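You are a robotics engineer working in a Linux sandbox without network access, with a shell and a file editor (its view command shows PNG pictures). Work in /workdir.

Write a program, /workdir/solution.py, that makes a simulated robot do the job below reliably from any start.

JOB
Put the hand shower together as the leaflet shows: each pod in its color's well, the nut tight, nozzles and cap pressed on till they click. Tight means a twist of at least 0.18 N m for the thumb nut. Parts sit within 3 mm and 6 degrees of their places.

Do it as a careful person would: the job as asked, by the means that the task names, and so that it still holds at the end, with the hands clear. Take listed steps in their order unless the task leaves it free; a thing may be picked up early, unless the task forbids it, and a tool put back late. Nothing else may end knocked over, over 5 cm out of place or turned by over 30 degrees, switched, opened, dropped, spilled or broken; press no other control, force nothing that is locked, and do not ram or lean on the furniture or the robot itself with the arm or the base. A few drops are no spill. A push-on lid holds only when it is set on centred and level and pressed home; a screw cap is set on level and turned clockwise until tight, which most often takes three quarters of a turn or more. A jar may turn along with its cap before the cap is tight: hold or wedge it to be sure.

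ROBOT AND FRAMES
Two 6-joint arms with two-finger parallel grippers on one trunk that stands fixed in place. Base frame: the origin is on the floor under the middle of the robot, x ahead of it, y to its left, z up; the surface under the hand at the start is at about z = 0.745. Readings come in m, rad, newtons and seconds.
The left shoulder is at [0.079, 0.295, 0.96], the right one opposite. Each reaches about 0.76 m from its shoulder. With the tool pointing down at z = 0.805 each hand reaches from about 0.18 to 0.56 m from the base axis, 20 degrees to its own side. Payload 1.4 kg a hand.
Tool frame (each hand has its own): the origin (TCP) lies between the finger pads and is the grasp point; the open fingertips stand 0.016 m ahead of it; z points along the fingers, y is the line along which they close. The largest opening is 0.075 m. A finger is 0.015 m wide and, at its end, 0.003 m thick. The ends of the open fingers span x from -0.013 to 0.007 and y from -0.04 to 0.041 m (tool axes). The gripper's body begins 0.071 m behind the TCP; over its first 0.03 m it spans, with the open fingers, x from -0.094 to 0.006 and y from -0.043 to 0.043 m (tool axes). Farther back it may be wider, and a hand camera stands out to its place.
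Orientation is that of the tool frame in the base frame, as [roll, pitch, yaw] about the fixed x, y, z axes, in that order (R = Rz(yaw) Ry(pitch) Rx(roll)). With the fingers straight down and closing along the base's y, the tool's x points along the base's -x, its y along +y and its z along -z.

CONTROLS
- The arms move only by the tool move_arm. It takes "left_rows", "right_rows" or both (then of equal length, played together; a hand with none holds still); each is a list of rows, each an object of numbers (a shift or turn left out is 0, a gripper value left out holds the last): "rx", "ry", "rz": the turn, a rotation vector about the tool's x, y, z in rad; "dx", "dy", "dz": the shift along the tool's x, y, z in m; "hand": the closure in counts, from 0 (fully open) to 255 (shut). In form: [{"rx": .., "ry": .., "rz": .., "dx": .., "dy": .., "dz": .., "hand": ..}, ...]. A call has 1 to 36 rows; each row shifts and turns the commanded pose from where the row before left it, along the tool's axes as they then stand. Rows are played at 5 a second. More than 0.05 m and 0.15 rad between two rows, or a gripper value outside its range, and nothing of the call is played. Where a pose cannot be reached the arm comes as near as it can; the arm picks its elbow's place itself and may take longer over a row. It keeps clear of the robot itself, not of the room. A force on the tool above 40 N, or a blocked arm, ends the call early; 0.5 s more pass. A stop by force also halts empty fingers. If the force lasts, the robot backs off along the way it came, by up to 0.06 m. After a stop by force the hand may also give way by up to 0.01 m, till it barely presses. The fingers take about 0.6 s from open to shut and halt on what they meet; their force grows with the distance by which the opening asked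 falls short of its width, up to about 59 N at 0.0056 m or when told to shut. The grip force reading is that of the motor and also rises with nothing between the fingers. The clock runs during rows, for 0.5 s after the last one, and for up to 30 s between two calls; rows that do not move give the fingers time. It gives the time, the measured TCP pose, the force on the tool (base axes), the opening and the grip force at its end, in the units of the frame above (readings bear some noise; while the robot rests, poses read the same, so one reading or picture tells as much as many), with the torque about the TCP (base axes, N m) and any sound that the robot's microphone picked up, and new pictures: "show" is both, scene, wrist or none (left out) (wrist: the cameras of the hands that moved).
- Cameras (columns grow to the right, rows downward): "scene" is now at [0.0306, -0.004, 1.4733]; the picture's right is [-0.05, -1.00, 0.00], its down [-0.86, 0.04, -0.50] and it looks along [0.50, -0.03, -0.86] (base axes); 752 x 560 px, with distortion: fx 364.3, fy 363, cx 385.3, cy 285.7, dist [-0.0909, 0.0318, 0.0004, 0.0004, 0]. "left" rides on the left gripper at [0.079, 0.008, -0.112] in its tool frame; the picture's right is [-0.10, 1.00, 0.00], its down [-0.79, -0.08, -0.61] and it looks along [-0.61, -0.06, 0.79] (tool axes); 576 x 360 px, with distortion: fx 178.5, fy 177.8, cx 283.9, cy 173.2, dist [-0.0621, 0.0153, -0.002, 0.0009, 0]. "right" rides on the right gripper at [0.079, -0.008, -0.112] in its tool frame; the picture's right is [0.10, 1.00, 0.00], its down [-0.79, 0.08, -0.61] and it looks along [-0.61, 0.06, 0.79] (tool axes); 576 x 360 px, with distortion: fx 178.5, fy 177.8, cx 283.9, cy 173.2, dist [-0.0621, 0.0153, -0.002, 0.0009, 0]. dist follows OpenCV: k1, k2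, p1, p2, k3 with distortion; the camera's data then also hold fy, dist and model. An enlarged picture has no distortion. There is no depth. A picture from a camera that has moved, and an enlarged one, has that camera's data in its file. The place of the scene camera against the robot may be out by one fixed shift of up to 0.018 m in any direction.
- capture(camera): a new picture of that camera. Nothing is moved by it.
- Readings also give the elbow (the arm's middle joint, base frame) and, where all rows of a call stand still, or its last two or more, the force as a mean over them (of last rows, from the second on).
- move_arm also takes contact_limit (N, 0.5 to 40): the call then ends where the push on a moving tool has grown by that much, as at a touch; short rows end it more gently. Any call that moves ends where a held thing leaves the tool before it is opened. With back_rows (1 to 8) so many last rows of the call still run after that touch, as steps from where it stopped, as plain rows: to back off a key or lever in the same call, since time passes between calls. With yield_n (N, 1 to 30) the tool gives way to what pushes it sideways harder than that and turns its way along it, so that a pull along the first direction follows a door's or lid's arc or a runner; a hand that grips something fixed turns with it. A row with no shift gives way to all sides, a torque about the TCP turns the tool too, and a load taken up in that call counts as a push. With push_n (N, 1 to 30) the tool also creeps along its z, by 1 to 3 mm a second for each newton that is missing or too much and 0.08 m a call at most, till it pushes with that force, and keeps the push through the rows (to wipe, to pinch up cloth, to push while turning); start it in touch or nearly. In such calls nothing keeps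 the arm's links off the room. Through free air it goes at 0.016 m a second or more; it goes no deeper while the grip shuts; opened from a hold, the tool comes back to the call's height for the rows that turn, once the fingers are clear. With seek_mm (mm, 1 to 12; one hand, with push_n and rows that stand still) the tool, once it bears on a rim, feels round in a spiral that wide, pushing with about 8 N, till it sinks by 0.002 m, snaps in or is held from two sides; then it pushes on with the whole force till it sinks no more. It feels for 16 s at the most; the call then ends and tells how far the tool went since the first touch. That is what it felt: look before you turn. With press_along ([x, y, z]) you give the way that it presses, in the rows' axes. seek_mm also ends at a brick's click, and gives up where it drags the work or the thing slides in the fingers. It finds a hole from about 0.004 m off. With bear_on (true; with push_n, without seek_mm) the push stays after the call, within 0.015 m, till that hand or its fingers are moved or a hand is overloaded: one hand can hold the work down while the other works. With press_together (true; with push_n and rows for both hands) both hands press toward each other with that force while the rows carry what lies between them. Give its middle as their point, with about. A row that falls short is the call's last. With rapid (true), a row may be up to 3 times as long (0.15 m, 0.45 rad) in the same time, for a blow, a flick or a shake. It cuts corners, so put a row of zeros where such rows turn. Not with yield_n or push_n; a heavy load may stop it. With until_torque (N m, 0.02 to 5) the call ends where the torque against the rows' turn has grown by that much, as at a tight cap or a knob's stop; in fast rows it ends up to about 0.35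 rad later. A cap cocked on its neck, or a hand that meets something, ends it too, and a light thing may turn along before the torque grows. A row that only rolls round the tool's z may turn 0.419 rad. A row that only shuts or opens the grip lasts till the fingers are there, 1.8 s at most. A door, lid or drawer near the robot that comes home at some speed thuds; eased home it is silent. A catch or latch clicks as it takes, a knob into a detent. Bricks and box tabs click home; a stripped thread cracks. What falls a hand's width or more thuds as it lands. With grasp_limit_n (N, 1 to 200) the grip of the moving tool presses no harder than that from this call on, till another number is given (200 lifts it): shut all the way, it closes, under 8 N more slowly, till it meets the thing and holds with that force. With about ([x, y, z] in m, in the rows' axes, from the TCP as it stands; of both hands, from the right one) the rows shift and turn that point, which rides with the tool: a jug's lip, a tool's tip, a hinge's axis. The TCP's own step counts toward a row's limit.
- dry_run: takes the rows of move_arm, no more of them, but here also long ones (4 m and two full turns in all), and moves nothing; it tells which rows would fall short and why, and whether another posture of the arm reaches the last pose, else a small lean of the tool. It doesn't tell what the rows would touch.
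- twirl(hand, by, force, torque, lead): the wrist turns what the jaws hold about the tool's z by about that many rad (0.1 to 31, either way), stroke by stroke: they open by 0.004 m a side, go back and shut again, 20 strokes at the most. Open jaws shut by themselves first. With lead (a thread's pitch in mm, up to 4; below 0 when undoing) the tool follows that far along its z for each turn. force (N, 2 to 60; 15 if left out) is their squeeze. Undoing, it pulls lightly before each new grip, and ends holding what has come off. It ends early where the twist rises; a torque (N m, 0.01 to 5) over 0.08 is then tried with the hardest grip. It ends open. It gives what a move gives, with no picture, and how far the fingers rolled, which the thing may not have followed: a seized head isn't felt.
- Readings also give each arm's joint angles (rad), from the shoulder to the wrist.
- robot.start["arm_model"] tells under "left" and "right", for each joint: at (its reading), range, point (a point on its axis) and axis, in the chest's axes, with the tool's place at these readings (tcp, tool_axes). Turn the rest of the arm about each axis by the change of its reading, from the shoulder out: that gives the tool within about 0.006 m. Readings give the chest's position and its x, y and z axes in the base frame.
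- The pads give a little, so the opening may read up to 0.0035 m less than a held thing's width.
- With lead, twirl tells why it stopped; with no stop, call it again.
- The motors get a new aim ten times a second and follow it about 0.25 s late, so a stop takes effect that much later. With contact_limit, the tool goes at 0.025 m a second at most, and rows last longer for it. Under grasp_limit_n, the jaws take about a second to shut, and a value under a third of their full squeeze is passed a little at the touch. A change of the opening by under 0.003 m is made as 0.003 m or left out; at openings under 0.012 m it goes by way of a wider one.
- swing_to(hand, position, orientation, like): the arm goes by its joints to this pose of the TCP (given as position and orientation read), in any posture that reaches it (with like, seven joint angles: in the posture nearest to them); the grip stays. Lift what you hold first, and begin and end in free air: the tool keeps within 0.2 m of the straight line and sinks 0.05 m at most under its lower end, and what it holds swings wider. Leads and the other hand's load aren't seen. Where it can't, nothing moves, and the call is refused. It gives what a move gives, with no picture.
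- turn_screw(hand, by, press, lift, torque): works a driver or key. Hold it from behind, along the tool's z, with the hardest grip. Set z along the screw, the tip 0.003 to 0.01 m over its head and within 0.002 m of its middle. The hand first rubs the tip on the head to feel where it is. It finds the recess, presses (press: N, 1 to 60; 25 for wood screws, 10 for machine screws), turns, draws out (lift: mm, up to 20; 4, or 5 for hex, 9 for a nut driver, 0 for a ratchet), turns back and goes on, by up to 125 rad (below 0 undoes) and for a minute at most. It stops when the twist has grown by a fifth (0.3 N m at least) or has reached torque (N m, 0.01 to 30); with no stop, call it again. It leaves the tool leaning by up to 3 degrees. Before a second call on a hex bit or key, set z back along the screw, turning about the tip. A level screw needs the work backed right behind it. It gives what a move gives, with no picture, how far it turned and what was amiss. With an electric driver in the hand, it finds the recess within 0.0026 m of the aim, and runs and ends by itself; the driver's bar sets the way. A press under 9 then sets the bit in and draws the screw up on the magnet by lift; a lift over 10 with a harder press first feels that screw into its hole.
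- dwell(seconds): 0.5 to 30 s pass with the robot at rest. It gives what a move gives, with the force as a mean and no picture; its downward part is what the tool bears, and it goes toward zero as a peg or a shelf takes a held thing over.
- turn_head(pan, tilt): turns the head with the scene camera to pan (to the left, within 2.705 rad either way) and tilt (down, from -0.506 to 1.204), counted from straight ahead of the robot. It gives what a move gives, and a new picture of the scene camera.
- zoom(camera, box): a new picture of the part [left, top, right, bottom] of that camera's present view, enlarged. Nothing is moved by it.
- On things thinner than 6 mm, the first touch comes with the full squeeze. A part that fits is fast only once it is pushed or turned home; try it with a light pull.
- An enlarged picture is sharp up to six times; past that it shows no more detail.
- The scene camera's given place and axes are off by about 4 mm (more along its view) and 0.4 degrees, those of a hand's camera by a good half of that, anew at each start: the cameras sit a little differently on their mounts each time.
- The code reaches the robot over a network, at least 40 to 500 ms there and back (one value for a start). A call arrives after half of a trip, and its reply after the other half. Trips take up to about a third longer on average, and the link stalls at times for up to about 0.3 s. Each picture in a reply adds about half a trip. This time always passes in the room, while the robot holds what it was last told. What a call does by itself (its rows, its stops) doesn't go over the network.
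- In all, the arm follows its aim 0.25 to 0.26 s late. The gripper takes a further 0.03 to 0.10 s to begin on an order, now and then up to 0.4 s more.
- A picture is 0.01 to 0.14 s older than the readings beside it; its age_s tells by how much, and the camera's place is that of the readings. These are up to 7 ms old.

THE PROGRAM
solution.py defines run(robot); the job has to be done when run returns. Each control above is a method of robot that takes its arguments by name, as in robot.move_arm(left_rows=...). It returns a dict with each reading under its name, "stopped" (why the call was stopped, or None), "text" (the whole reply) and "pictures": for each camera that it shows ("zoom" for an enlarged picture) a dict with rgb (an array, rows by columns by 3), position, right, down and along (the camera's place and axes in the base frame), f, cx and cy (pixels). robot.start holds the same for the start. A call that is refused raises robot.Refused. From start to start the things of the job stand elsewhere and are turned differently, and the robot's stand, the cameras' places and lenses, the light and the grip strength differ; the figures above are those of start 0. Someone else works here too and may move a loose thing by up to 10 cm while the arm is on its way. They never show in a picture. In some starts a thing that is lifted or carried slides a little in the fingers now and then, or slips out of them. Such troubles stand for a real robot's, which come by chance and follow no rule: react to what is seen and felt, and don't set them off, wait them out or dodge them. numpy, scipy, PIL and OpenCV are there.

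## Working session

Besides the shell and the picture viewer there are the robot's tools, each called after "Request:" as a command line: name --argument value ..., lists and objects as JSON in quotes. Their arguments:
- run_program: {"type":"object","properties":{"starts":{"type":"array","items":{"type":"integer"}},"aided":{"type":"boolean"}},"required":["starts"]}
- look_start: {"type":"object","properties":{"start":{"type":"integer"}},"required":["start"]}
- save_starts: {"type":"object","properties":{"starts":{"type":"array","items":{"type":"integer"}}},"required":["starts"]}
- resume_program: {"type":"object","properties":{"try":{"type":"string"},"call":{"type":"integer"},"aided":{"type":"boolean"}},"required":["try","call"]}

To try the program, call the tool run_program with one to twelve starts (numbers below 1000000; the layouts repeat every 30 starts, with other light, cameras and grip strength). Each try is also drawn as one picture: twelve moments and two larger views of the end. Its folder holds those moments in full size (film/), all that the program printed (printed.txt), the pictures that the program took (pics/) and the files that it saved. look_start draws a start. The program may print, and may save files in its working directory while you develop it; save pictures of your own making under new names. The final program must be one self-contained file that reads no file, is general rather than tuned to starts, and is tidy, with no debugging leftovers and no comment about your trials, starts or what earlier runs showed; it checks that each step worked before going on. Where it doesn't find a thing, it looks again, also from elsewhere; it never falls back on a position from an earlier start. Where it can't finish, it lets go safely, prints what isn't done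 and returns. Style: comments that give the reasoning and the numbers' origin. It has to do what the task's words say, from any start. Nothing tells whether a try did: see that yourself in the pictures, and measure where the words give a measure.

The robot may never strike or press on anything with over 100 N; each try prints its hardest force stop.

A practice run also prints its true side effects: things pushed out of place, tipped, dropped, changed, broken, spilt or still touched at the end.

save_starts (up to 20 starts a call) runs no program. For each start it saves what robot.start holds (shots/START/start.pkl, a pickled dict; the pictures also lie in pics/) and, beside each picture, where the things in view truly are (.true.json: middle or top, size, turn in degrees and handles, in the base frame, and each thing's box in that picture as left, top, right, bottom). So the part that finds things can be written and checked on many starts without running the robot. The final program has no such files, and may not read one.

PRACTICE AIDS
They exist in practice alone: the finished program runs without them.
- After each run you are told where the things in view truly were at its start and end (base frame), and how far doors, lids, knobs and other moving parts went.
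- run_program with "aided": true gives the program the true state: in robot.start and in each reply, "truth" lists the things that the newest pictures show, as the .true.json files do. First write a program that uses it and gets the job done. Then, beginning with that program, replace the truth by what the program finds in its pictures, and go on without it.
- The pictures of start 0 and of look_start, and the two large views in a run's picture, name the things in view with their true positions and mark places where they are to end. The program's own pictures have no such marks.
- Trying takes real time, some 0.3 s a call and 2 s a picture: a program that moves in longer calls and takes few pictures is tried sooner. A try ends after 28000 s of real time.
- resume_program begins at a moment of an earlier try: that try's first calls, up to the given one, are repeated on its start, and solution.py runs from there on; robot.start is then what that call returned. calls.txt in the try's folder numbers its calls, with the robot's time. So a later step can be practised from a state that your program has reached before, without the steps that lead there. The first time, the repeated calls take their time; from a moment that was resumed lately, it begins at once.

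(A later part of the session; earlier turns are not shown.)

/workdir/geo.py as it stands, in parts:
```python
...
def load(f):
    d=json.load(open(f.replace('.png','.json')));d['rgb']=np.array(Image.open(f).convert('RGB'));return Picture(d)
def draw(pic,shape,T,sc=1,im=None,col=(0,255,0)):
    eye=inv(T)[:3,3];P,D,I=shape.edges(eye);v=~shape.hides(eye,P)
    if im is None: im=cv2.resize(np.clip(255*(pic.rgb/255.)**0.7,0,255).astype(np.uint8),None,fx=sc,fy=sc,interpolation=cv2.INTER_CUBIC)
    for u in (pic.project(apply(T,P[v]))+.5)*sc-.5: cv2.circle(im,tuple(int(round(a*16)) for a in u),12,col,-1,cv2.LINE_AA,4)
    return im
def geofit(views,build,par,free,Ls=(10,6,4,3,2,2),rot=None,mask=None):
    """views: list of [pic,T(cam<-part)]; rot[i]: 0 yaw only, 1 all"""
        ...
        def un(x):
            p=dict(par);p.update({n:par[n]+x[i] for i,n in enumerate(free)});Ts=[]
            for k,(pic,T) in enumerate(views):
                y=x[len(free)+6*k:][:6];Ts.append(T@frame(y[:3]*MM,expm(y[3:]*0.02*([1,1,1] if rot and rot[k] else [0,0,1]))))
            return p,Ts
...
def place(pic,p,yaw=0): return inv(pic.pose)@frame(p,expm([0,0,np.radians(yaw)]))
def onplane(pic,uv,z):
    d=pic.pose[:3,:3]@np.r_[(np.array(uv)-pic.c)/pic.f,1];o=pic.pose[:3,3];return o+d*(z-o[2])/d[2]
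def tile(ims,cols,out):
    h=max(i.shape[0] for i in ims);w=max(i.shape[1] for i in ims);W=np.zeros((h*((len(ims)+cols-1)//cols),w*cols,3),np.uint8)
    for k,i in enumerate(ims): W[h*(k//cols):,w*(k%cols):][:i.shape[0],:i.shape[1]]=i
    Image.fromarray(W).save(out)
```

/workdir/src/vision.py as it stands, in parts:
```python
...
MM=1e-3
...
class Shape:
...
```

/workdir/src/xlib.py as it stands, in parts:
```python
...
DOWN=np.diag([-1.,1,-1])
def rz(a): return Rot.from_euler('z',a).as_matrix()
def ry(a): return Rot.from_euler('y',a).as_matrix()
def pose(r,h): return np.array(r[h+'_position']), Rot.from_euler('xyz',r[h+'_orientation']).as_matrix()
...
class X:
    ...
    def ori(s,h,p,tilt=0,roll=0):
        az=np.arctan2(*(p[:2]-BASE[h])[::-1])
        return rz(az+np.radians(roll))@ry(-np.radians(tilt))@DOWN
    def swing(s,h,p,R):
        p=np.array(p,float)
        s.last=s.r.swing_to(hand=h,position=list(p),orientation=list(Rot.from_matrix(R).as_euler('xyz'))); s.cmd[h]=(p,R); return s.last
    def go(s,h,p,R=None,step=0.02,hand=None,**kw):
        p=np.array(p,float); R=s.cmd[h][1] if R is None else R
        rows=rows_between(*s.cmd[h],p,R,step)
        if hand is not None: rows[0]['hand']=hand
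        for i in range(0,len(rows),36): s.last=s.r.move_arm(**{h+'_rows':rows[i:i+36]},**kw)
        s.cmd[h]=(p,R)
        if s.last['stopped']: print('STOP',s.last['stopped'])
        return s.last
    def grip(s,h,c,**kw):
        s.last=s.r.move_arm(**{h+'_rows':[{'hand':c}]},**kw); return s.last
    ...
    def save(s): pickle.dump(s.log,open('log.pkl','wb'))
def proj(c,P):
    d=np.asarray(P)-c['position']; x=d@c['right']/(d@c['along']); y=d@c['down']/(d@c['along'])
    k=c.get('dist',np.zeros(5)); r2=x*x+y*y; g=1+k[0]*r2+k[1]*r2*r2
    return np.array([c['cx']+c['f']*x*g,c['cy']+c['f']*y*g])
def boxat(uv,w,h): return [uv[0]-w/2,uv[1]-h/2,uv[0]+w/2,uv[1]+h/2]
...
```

View /workdir/v/a.png

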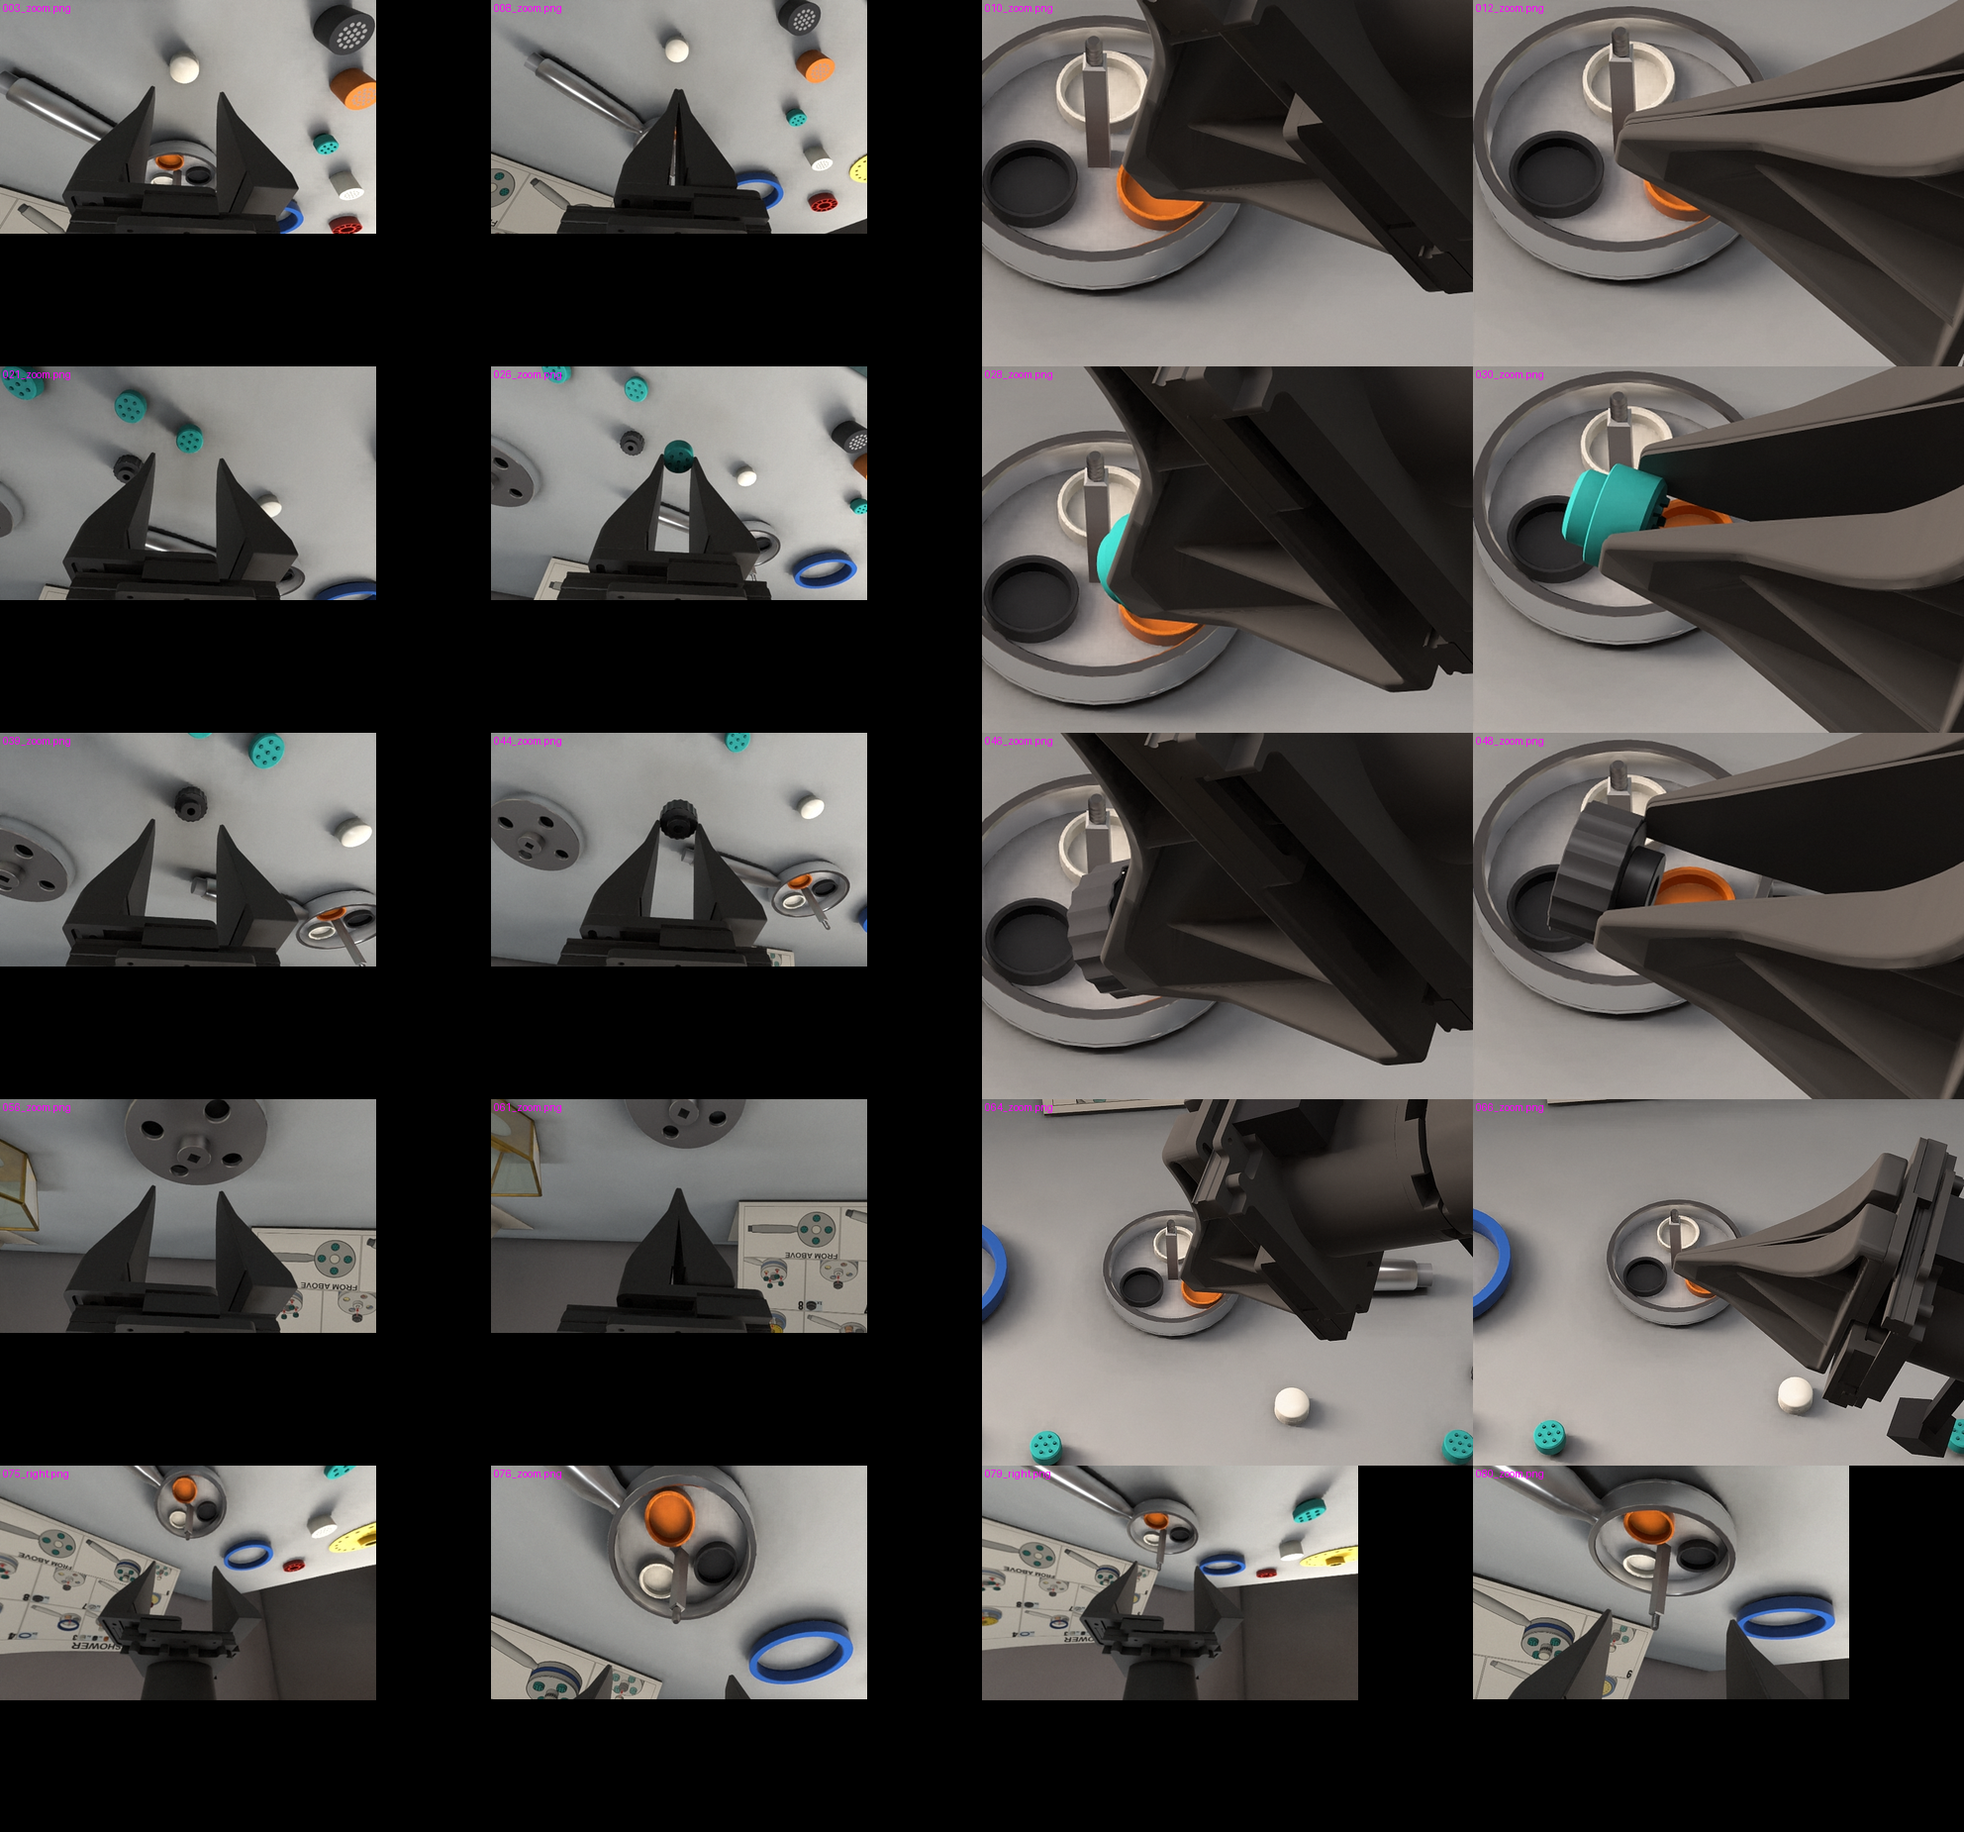

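```bash
cd /workdir; echo $PYTHONPATH; cat > py <<'EOF'
#!/bin/bash
PYTHONPATH=/workdir:/workdir/src:$PYTHONPATH OMP_NUM_THREADS=1 OPENBLAS_NUM_THREADS=1 exec python3 "$@"
EOF
chmod +x py; ./py /tmp/g1.py
```

```text
{'R': 55.0, 'Ri': 50.04, 'H': 25.06, 'fl': 6.19, 'd': 28.81, 'wo': 17.49, 'wi': 15.03, 'wh': 10.37, 'a': 4.35, 'ph': 59.4, 'a0': 84.86} med 0.41
   at [568.324 -11.932 744.696] [  0.     -0.    -90.466]
{'R': 54.5, 'Ri': 46.64, 'H': 19.89, 'z0': 1.62} med 0.37
   at [574.349 173.374 752.81 ] [-0.    -0.     5.392]
{'R': 43.0, 't': 3.0, 'h': 9.34, 'hi': 6.02, 'H': 16.8} med 0.26
   at [388.907 281.498 772.924] [-0.    -0.    -0.243]
{'R': 23.0, 'hi': 10.09, 'ho': 13.23, 'Ri': 21.42, 'H': 12.51} med 0.25
   at [502.452 302.764 770.184] [-0.    -0.    -0.468]
{'R': 55.0, 'Rt': 55.04, 't': 16.81, 'd': 35.08, 'hr': 8.32, 'hub': 12.97, 'H': 29.24, 'a': 4.24, 'a0': 0.13} med 0.23
   at [ 573.236 -403.189  749.298] [  0.      0.    -28.502]
{'R': 13.2, 't': 11.48, 'b': 7.73, 'hi': 3.26, 'H': 16.98} med 0.29
   at [ 435.669 -231.51   787.534] [-0.     0.     0.659]
```

View /workdir/v/a.png

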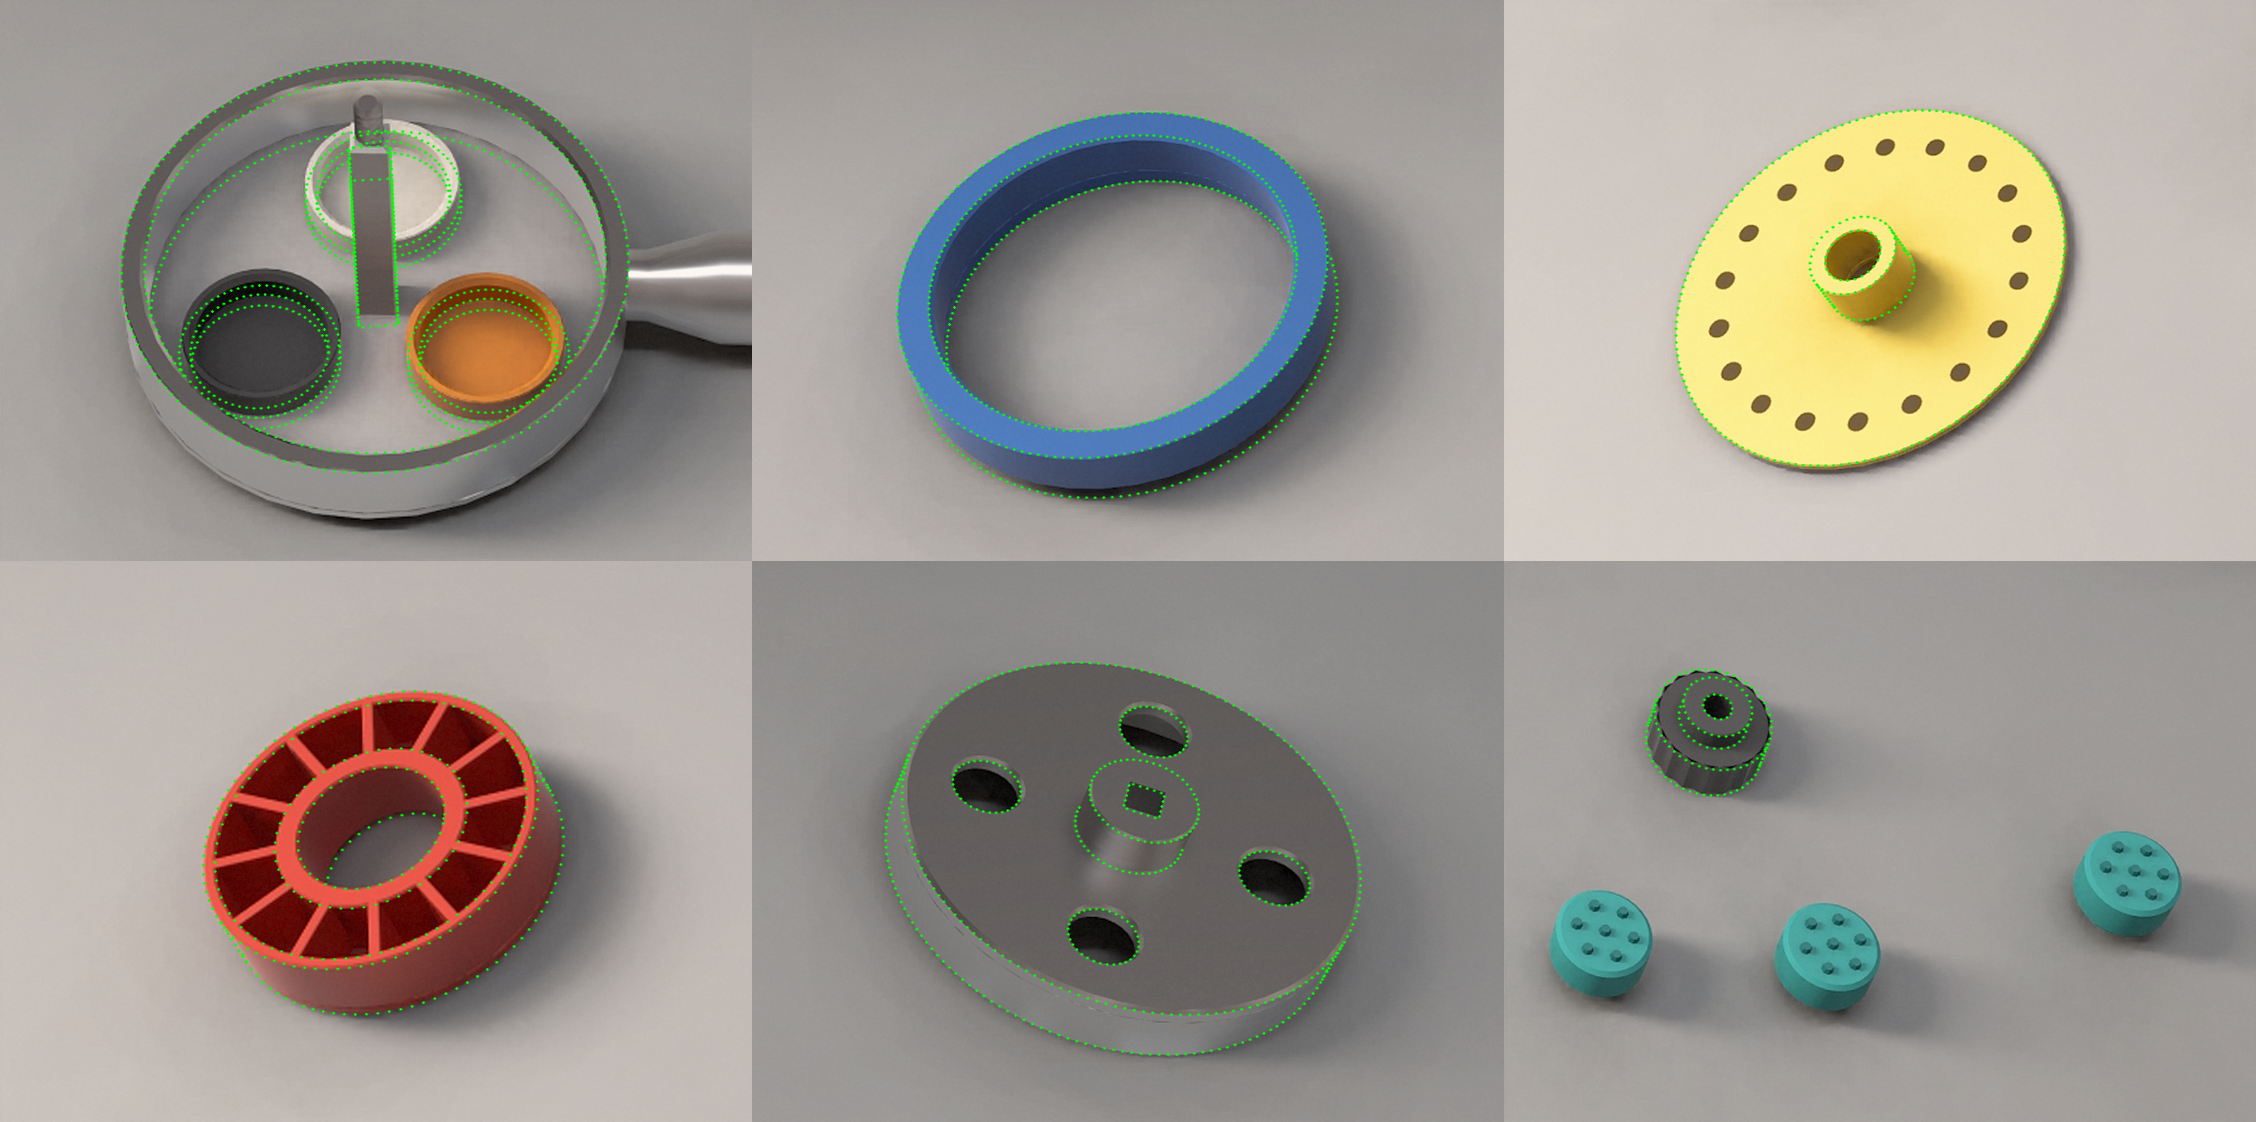

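```bash
cd /workdir; sed -i 's/T@frame(y\[:3\]\*MM,/T@frame(y[:3]*MM*([1,1,1] if rot and rot[k] else [1,1,0]),/' geo.py
cat > /tmp/g1.py <<'EOF'
from geo import *
R='runs/004_start4/pics/%03d_zoom.png'
ims=[]
def one(n,uv,ztop,build,par,yaw=0,Ls=(5,4,3,2,2),fix=()):
    pic=load(R%n);p=onplane(pic,uv,0.745+ztop*MM);p[2]=0.745
    V=[[pic,place(pic,p,yaw)]];geofit(V,build,par,[],(10,6,4));par=geofit(V,build,par,[k for k in par if k not in fix],Ls);print('   at',(pic.pose@V[0][1])[:3,3]*1e3,np.degrees(Rot.from_matrix((pic.pose@V[0][1])[:3,:3]).as_rotvec()));ims.append(draw(pic,build(**par),V[0][1]))
def sq(a,z):
    c=[(a,a,z),(-a,a,z),(-a,-a,z),(a,-a,z)];return [(c[i],c[i-1]) for i in range(4)]
def body(R,Ri,H,fl,d,wo,wi,wh,a,ph,a0,rod):
    W=[(d*np.cos(t),d*np.sin(t)) for t in np.radians(a0+np.array([0,120,240]))]
    return Shape([(0,0,Ri,R,0,H),(0,0,0,R,0,fl),(0,0,0,a,0,ph)]+[(x,y,wi,wo,fl,wh) for x,y in W],[(0,0,R,H),(0,0,Ri,H),(0,0,Ri,fl),(0,0,2.6,rod)]+[(x,y,r,z) for x,y in W for r,z in((wo,wh),(wi,wh),(wo,fl),(wi,fl))],
      sq(a,ph)+[((x*a,y*a,fl),(x*a,y*a,ph)) for x in(1,-1) for y in (1,-1)]+sq(a,fl))
one(7,(375,265),24,body,dict(R=55,Ri=50.5,H=24,fl=8,d=29,wo=17.3,wi=15,wh=14,a=4,ph=64,a0=90,rod=76),-96,fix=['H','a0'])
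one(8,(358,272),19,lambda R,Ri,H,z0:Shape([(0,0,Ri,R,z0,H)],[(0,0,R,H),(0,0,Ri,H),(0,0,R,z0),(0,0,Ri,0)]),dict(R=55,Ri=45,H=19,z0=4))
one(9,(367,287),3,lambda R,t,h,hi,H,d:Shape([(0,0,hi,R,0,t),(0,0,hi,h,0,H)],[(0,0,R,t),(0,0,h,H),(0,0,hi,H),(0,0,h,t)],walls=[(0,0,h,t,H)]),dict(R=44,t=3,h=9.5,hi=6.2,H=17,d=36),fix=['t'])
one(10,(370,268),14,lambda R,hi,ho,Ri,H:Shape([(0,0,hi,R,0,H)],[(0,0,R,H),(0,0,hi,H),(0,0,ho,H),(0,0,Ri,H),(0,0,R,0),(0,0,hi,0)],walls=[(0,0,R,0,H)]),dict(R=23.3,hi=10.4,ho=13.5,Ri=22,H=13.5))
def face(R,Rt,t,d,hr,hub,H,a,a0):
    W=[(d*np.cos(t),d*np.sin(t)) for t in np.radians(a0+np.array([0,90,180,270]))]
    return Shape([(0,0,0,R,0,t-1),(0,0,0,hub,0,H)],[(0,0,Rt,t),(0,0,R,0),(0,0,hub,H),(0,0,hub,t)]+[(x,y,hr,t) for x,y in W],sq(a,H),[(0,0,R,0,t-1)])
one(11,(380,277),18,face,dict(R=55,Rt=54,t=18,d=35,hr=9,hub=13,H=30,a=4.3,a0=0),-28,fix=['a0'])
one(13,(213,143),18,lambda R,t,b,hi,H:Shape([(0,0,0,R,0,t),(0,0,0,b,0,H)],[(0,0,R,t),(0,0,R,0),(0,0,b,H),(0,0,b,t),(0,0,hi,H)],walls=[(0,0,R,0,t)]),dict(R=13.5,t=12,b=7.5,hi=3.3,H=18),Ls=(3,2,2))
one(13,(348,373),16,lambda R,Rt,z0,z1,H:Shape([(0,0,0,R,z0,z1)],[(0,0,R,z1),(0,0,R,z0),(0,0,Rt,H)],walls=[(0,0,R,z0,z1)]),dict(R=11,Rt=10,z0=6,z1=15,H=16),Ls=(3,2,2),fix=['H'])
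one(12,(533,295),26,lambda R,H:Shape([(0,0,0,R,0,H)],[(0,0,R,H),(0,0,R,0)],walls=[(0,0,R,0,H)]),dict(R=14,H=26))
one(14,(374,280),12,lambda R,H:Shape([(0,0,0,R,0,H)],[(0,0,R,H),(0,0,R,0)],walls=[(0,0,R,0,H)]),dict(R=12.5,H=12))
cr=lambda i,x,y,s:cv2.resize(ims[i][y-s*3//4:y+s*3//4,x-s:x+s],(600,450),interpolation=cv2.INTER_CUBIC)
tile([cr(0,376,280,300),cr(1,370,290,260),cr(2,370,290,240),cr(3,380,290,230),cr(4,376,290,260),cr(5,205,170,100),cr(6,325,395,100),cr(7,533,320,170),cr(8,374,295,150)],3,'v/a.png')
EOF
./py /tmp/g1.py | awk 'NR%3!=1'
```

```text
{'R': 55.06, 'Ri': 50.1, 'H': 24.0, 'fl': 9.0, 'd': 29.06, 'wo': 17.23, 'wi': 15.43, 'wh': 14.33, 'a': 4.04, 'ph': 64.57, 'a0': 90.0, 'rod': 77.02} med 0.4
   at [568.904 -11.953 745.   ] [  0.     -0.    -95.192]
{'R': 55.39, 'Ri': 46.28, 'H': 17.89, 'z0': 5.07} med 0.28
   at [580.886 175.558 745.   ] [ 0.    -0.    -9.625]
{'R': 44.69, 't': 3.0, 'h': 9.7, 'hi': 6.25, 'H': 17.36, 'd': 36.0} med 0.27
   at [402.445 292.812 745.   ] [-0.     0.     0.154]
{'R': 23.81, 'hi': 10.44, 'ho': 13.71, 'Ri': 22.18, 'H': 12.97} med 0.25
   at [518.55  313.614 745.   ] [ 0.    -0.     8.813]
{'R': 55.33, 'Rt': 54.35, 't': 17.91, 'd': 35.28, 'hr': 9.18, 'hub': 13.16, 'H': 29.59, 'a': 4.25, 'a0': 0.0} med 0.19
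   at [ 576.338 -405.482  745.   ] [ -0.      0.    -28.376]
{'R': 13.73, 't': 12.2, 'b': 8.08, 'hi': 3.41, 'H': 17.94} med 0.28
   at [ 459.518 -245.216  745.   ] [ 0.   -0.   -7.13]
{'R': 10.57, 'Rt': 9.8, 'z0': 6.04, 'z1': 15.47, 'H': 16.0} med 0.22
   at [ 396.956 -260.446  745.   ] [  0.     -0.    -25.047]
{'R': 14.04, 'H': 26.1} med 0.25
   at [349.706 -21.616 745.   ] [-0.    -0.    -2.625]
{'R': 12.66, 'H': 11.23} med 0.23
   at [446.337 -92.859 745.   ] [ -0.      0.    -20.295]
```

View /workdir/v/a.png

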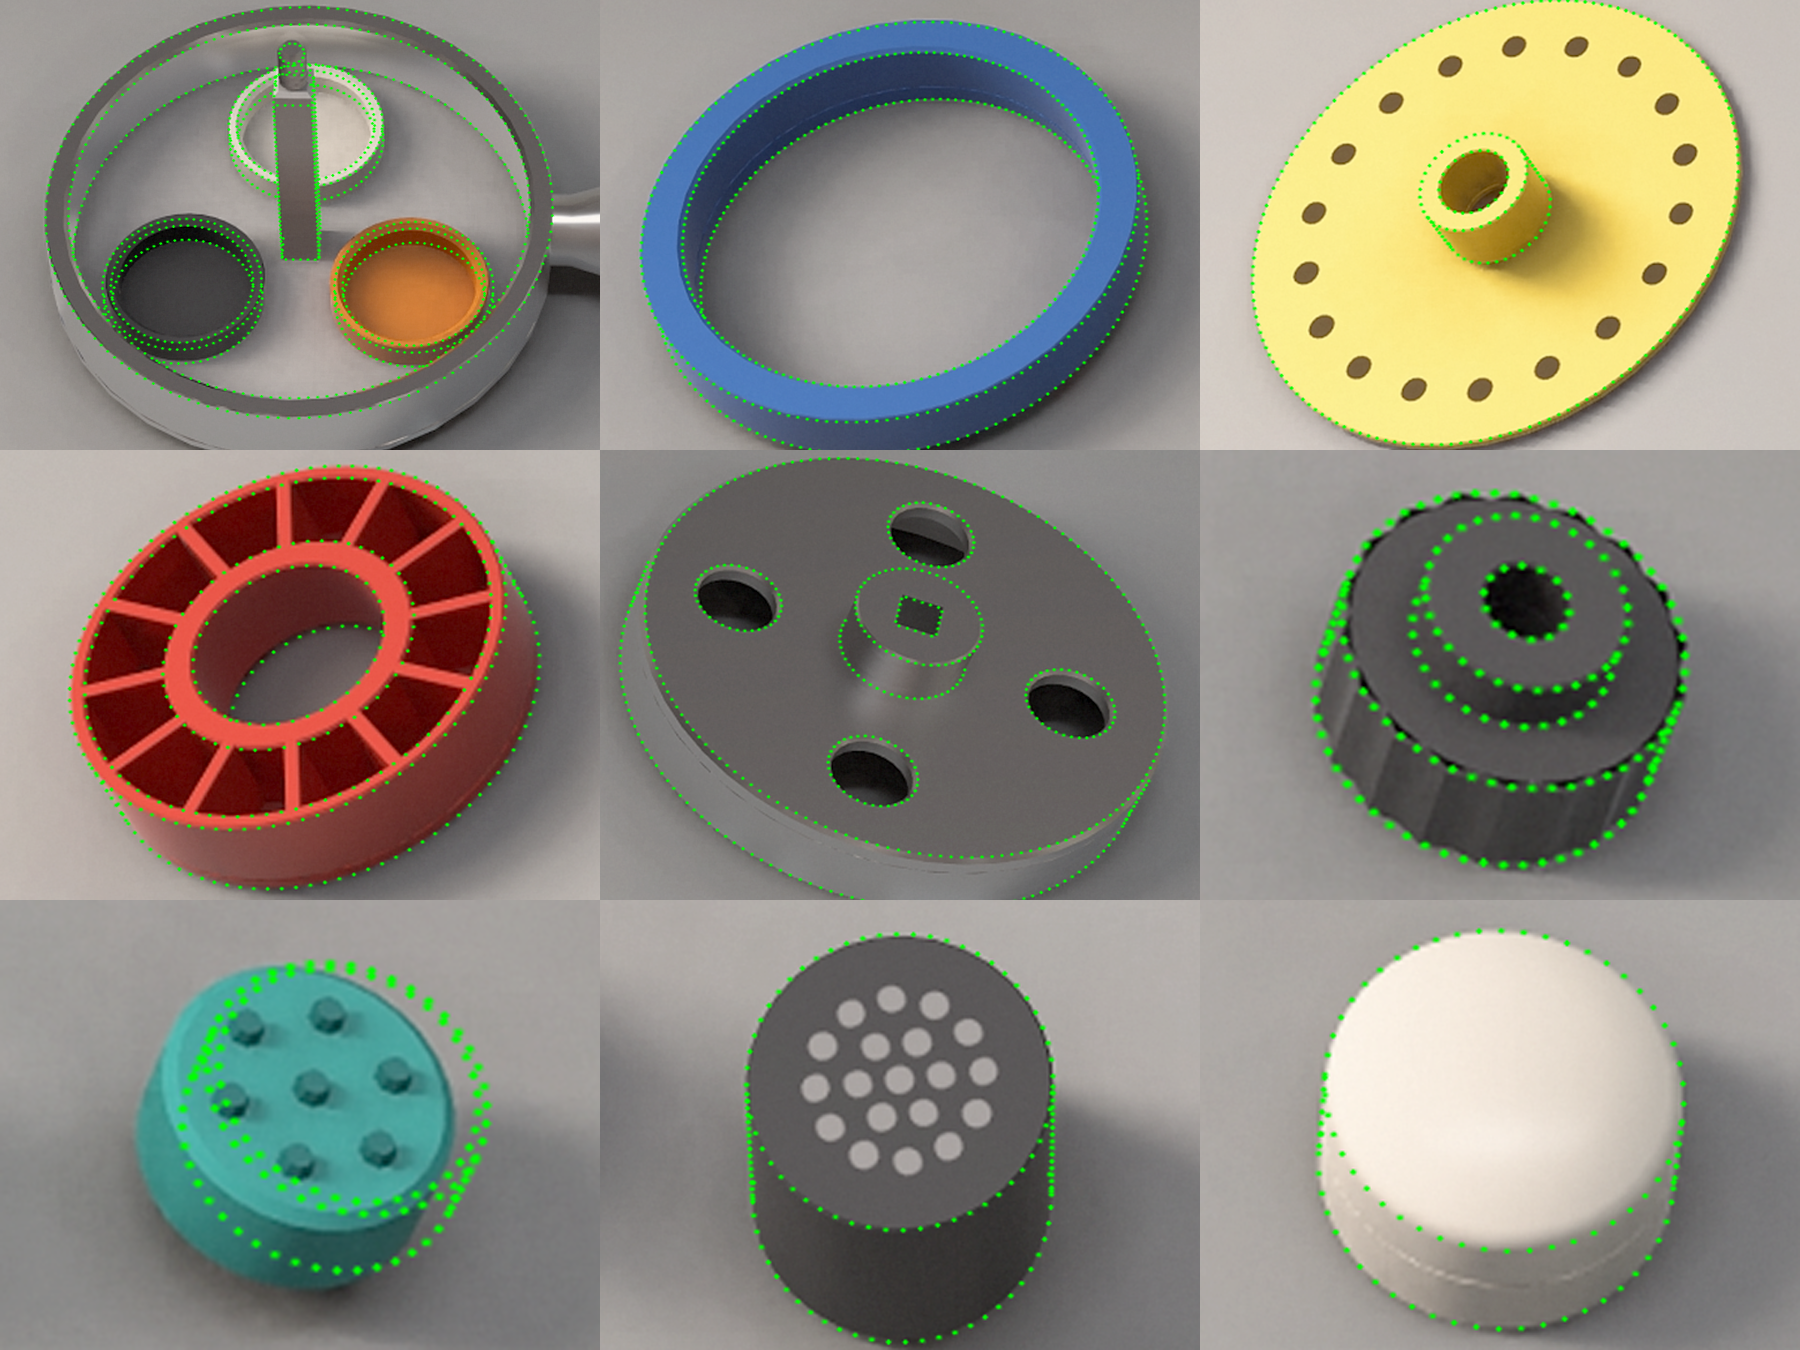

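```bash
cd /workdir
cat src/xlib.py - > solution.py <<'EOF'
def run(robot):
    x=X(robot); T=robot.start['truth']; sc=robot.start['pictures']['scene']
    def thing(n,i=0): return [t for t in T if n in t['name']][i]
    h='left'
    x.swing('right',[0.2,-0.5,0.97],x.ori('right',np.array([0.2,-0.5])))
    def shot(tag,c,size):
        x.last=robot.move_arm(left_rows=[{},{}]); p,R=pose(x.last,h)
        cam=dict(position=p+R@[0.079,0.008,-0.112],right=R@[-0.1,0.995,0],down=R@[-0.785,-0.08,-0.612],along=R@[-0.61,-0.06,0.79],f=178.5,cx=284,cy=173)
        w=178*size/np.linalg.norm(c-cam['position'])
        x.pic(h,tag,boxat(proj(cam,c),w*1.6,w))
    for name in ('spreader','ring'):
        c=np.array(thing(name)['centre'])
        for roll in (0,45,90,-45,-90):
            R=x.ori(h,c,0,roll); p=c+[0,0,0.075]-R[:,0]*0.02
            try: x.swing(h,p+[0,0,0.02],R)
            except robot.Refused: continue
            x.go(h,p); shot(f'{name} roll{roll}',c,0.15)
            if roll==0 and name=='spreader':
                for d in ([.03,0,0],[-.03,0,0],[0,.03,0],[0,-.03,0],[0,0,.03],[0,0,-.02]):
                    x.go(h,p+d); shot(f'{name} at{d}',c,0.15); x.go(h,p); shot(f'{name} from{d}',c,0.15)
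                for g in (0,128,255):
                    x.grip(h,g); x.pic(h,f'finger{g}'); x.pic(h,f'fingerz{g}',boxat((284,173),192,120))
                x.grip(h,0)
    for k,(yaw,g) in enumerate(((-90,255),(0,0))):
        p=np.array([0.3,0.1,1.05]); R=rz(-1.3)@ry(-np.radians(90))@DOWN@rz(np.radians(yaw+30))
        x.swing(h,p,R); x.grip(h,g); x.last=robot.move_arm(left_rows=[{},{}]); x.pic('scene',f'side{k}',boxat(proj(sc,p-0.07*R[:,2]),240,180))
    x.save()
EOF
```

```text
(no output)
```

Request:
run_program --starts '[5,9]' --aided true

```text
start 5: the program ran to its end; ended at 100 s after 95 calls; force stops 0; side effects: none; picture: runs/008_start5/film.png
truly, at the start (base frame, m): hand shower body middle [0.466, -0.054, 0.783], turned -99.0 degrees; white filter pod middle [0.358, 0.397, 0.758], turned 104.0 degrees; black filter pod middle [0.262, -0.125, 0.758], turned 135.0 degrees; orange filter pod middle [0.272, 0.378, 0.758], turned -178.0 degrees; spacer ring middle [0.277, 0.124, 0.754], turned 126.0 degrees; spreader plate middle [0.383, 0.272, 0.754], turned 6.0 degrees; rotor middle [0.574, 0.266, 0.752], turned 173.0 degrees; face plate middle [0.544, -0.451, 0.76], turned 84.0 degrees; spray nozzle middle [0.317, -0.047, 0.754], turned 175.0 degrees; spray nozzle middle [0.436, 0.146, 0.754], turned -12.0 degrees; spray nozzle middle [0.327, -0.192, 0.754], turned -35.0 degrees; spray nozzle middle [0.243, -0.429, 0.754], turned -73.0 degrees; thumb nut middle [0.378, -0.222, 0.754], turned 83.0 degrees; center cap middle [0.301, -0.252, 0.752], turned -120.0 degrees; leaflet middle [0.667, -0.038, 0.878], turned -92.0 degrees
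truly, at the end (base frame, m): hand shower body middle [0.466, -0.054, 0.783], turned -99.0 degrees; white filter pod middle [0.358, 0.397, 0.758], turned 104.0 degrees; black filter pod middle [0.262, -0.125, 0.758], turned 135.0 degrees; orange filter pod middle [0.272, 0.378, 0.758], turned -178.0 degrees; spacer ring middle [0.277, 0.124, 0.754], turned 126.0 degrees; spreader plate middle [0.383, 0.272, 0.754], turned 6.0 degrees; rotor middle [0.574, 0.266, 0.752], turned 173.0 degrees; face plate middle [0.544, -0.451, 0.76], turned 84.0 degrees; spray nozzle middle [0.317, -0.047, 0.754], turned 175.0 degrees; spray nozzle middle [0.436, 0.146, 0.754], turned -12.0 degrees; spray nozzle middle [0.327, -0.192, 0.754], turned -35.0 degrees; spray nozzle middle [0.243, -0.429, 0.754], turned -73.0 degrees; thumb nut middle [0.378, -0.222, 0.754], turned 83.0 degrees; center cap middle [0.301, -0.252, 0.752], turned -120.0 degrees; glass shade middle [0.32, -0.695, 0.775], turned -73.0 degrees; glass shade middle [0.495, -0.635, 0.775], turned -90.0 degrees

start 9: the program ran to its end; ended at 96 s after 95 calls; force stops 0; side effects: none; picture: runs/008_start9/film.png
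truly, at the start (base frame, m): hand shower body middle [0.462, -0.106, 0.783], turned -99.0 degrees; white filter pod middle [0.558, 0.304, 0.758], turned -170.0 degrees; black filter pod middle [0.495, 0.187, 0.758], turned 93.0 degrees; orange filter pod middle [0.307, -0.086, 0.758], turned -137.0 degrees; spacer ring middle [0.394, 0.125, 0.754], turned 169.0 degrees; spreader plate middle [0.357, 0.356, 0.754], turned 163.0 degrees; rotor middle [0.247, 0.171, 0.752], turned 99.0 degrees; face plate middle [0.513, -0.363, 0.76], turned 99.0 degrees; spray nozzle middle [0.32, -0.003, 0.754], turned -56.0 degrees; spray nozzle middle [0.263, -0.422, 0.754], turned -44.0 degrees; spray nozzle middle [0.28, 0.04, 0.754], turned 7.0 degrees; spray nozzle middle [0.277, -0.186, 0.754], turned -53.0 degrees; thumb nut middle [0.319, -0.235, 0.754], turned -15.0 degrees; center cap middle [0.571, -0.005, 0.752], turned 165.0 degrees
truly, at the end (base frame, m): hand shower body middle [0.462, -0.106, 0.783], turned -99.0 degrees; white filter pod middle [0.558, 0.304, 0.758], turned -170.0 degrees; black filter pod middle [0.495, 0.187, 0.758], turned 93.0 degrees; orange filter pod middle [0.307, -0.086, 0.758], turned -137.0 degrees; spacer ring middle [0.394, 0.125, 0.754], turned 169.0 degrees; spreader plate middle [0.357, 0.356, 0.754], turned 163.0 degrees; rotor middle [0.247, 0.171, 0.752], turned 99.0 degrees; face plate middle [0.513, -0.363, 0.76], turned 99.0 degrees; spray nozzle middle [0.32, -0.003, 0.754], turned -56.0 degrees; spray nozzle middle [0.263, -0.422, 0.754], turned -44.0 degrees; spray nozzle middle [0.28, 0.04, 0.754], turned 7.0 degrees; spray nozzle middle [0.277, -0.186, 0.754], turned -53.0 degrees; thumb nut middle [0.319, -0.235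, 0.754], turned -15.0 degrees; center cap middle [0.571, -0.005, 0.752], turned 165.0 degrees; glass shade middle [0.32, -0.695, 0.775], turned -73.0 degrees; glass shade middle [0.495, -0.635, 0.775], turned -90.0 degrees
```

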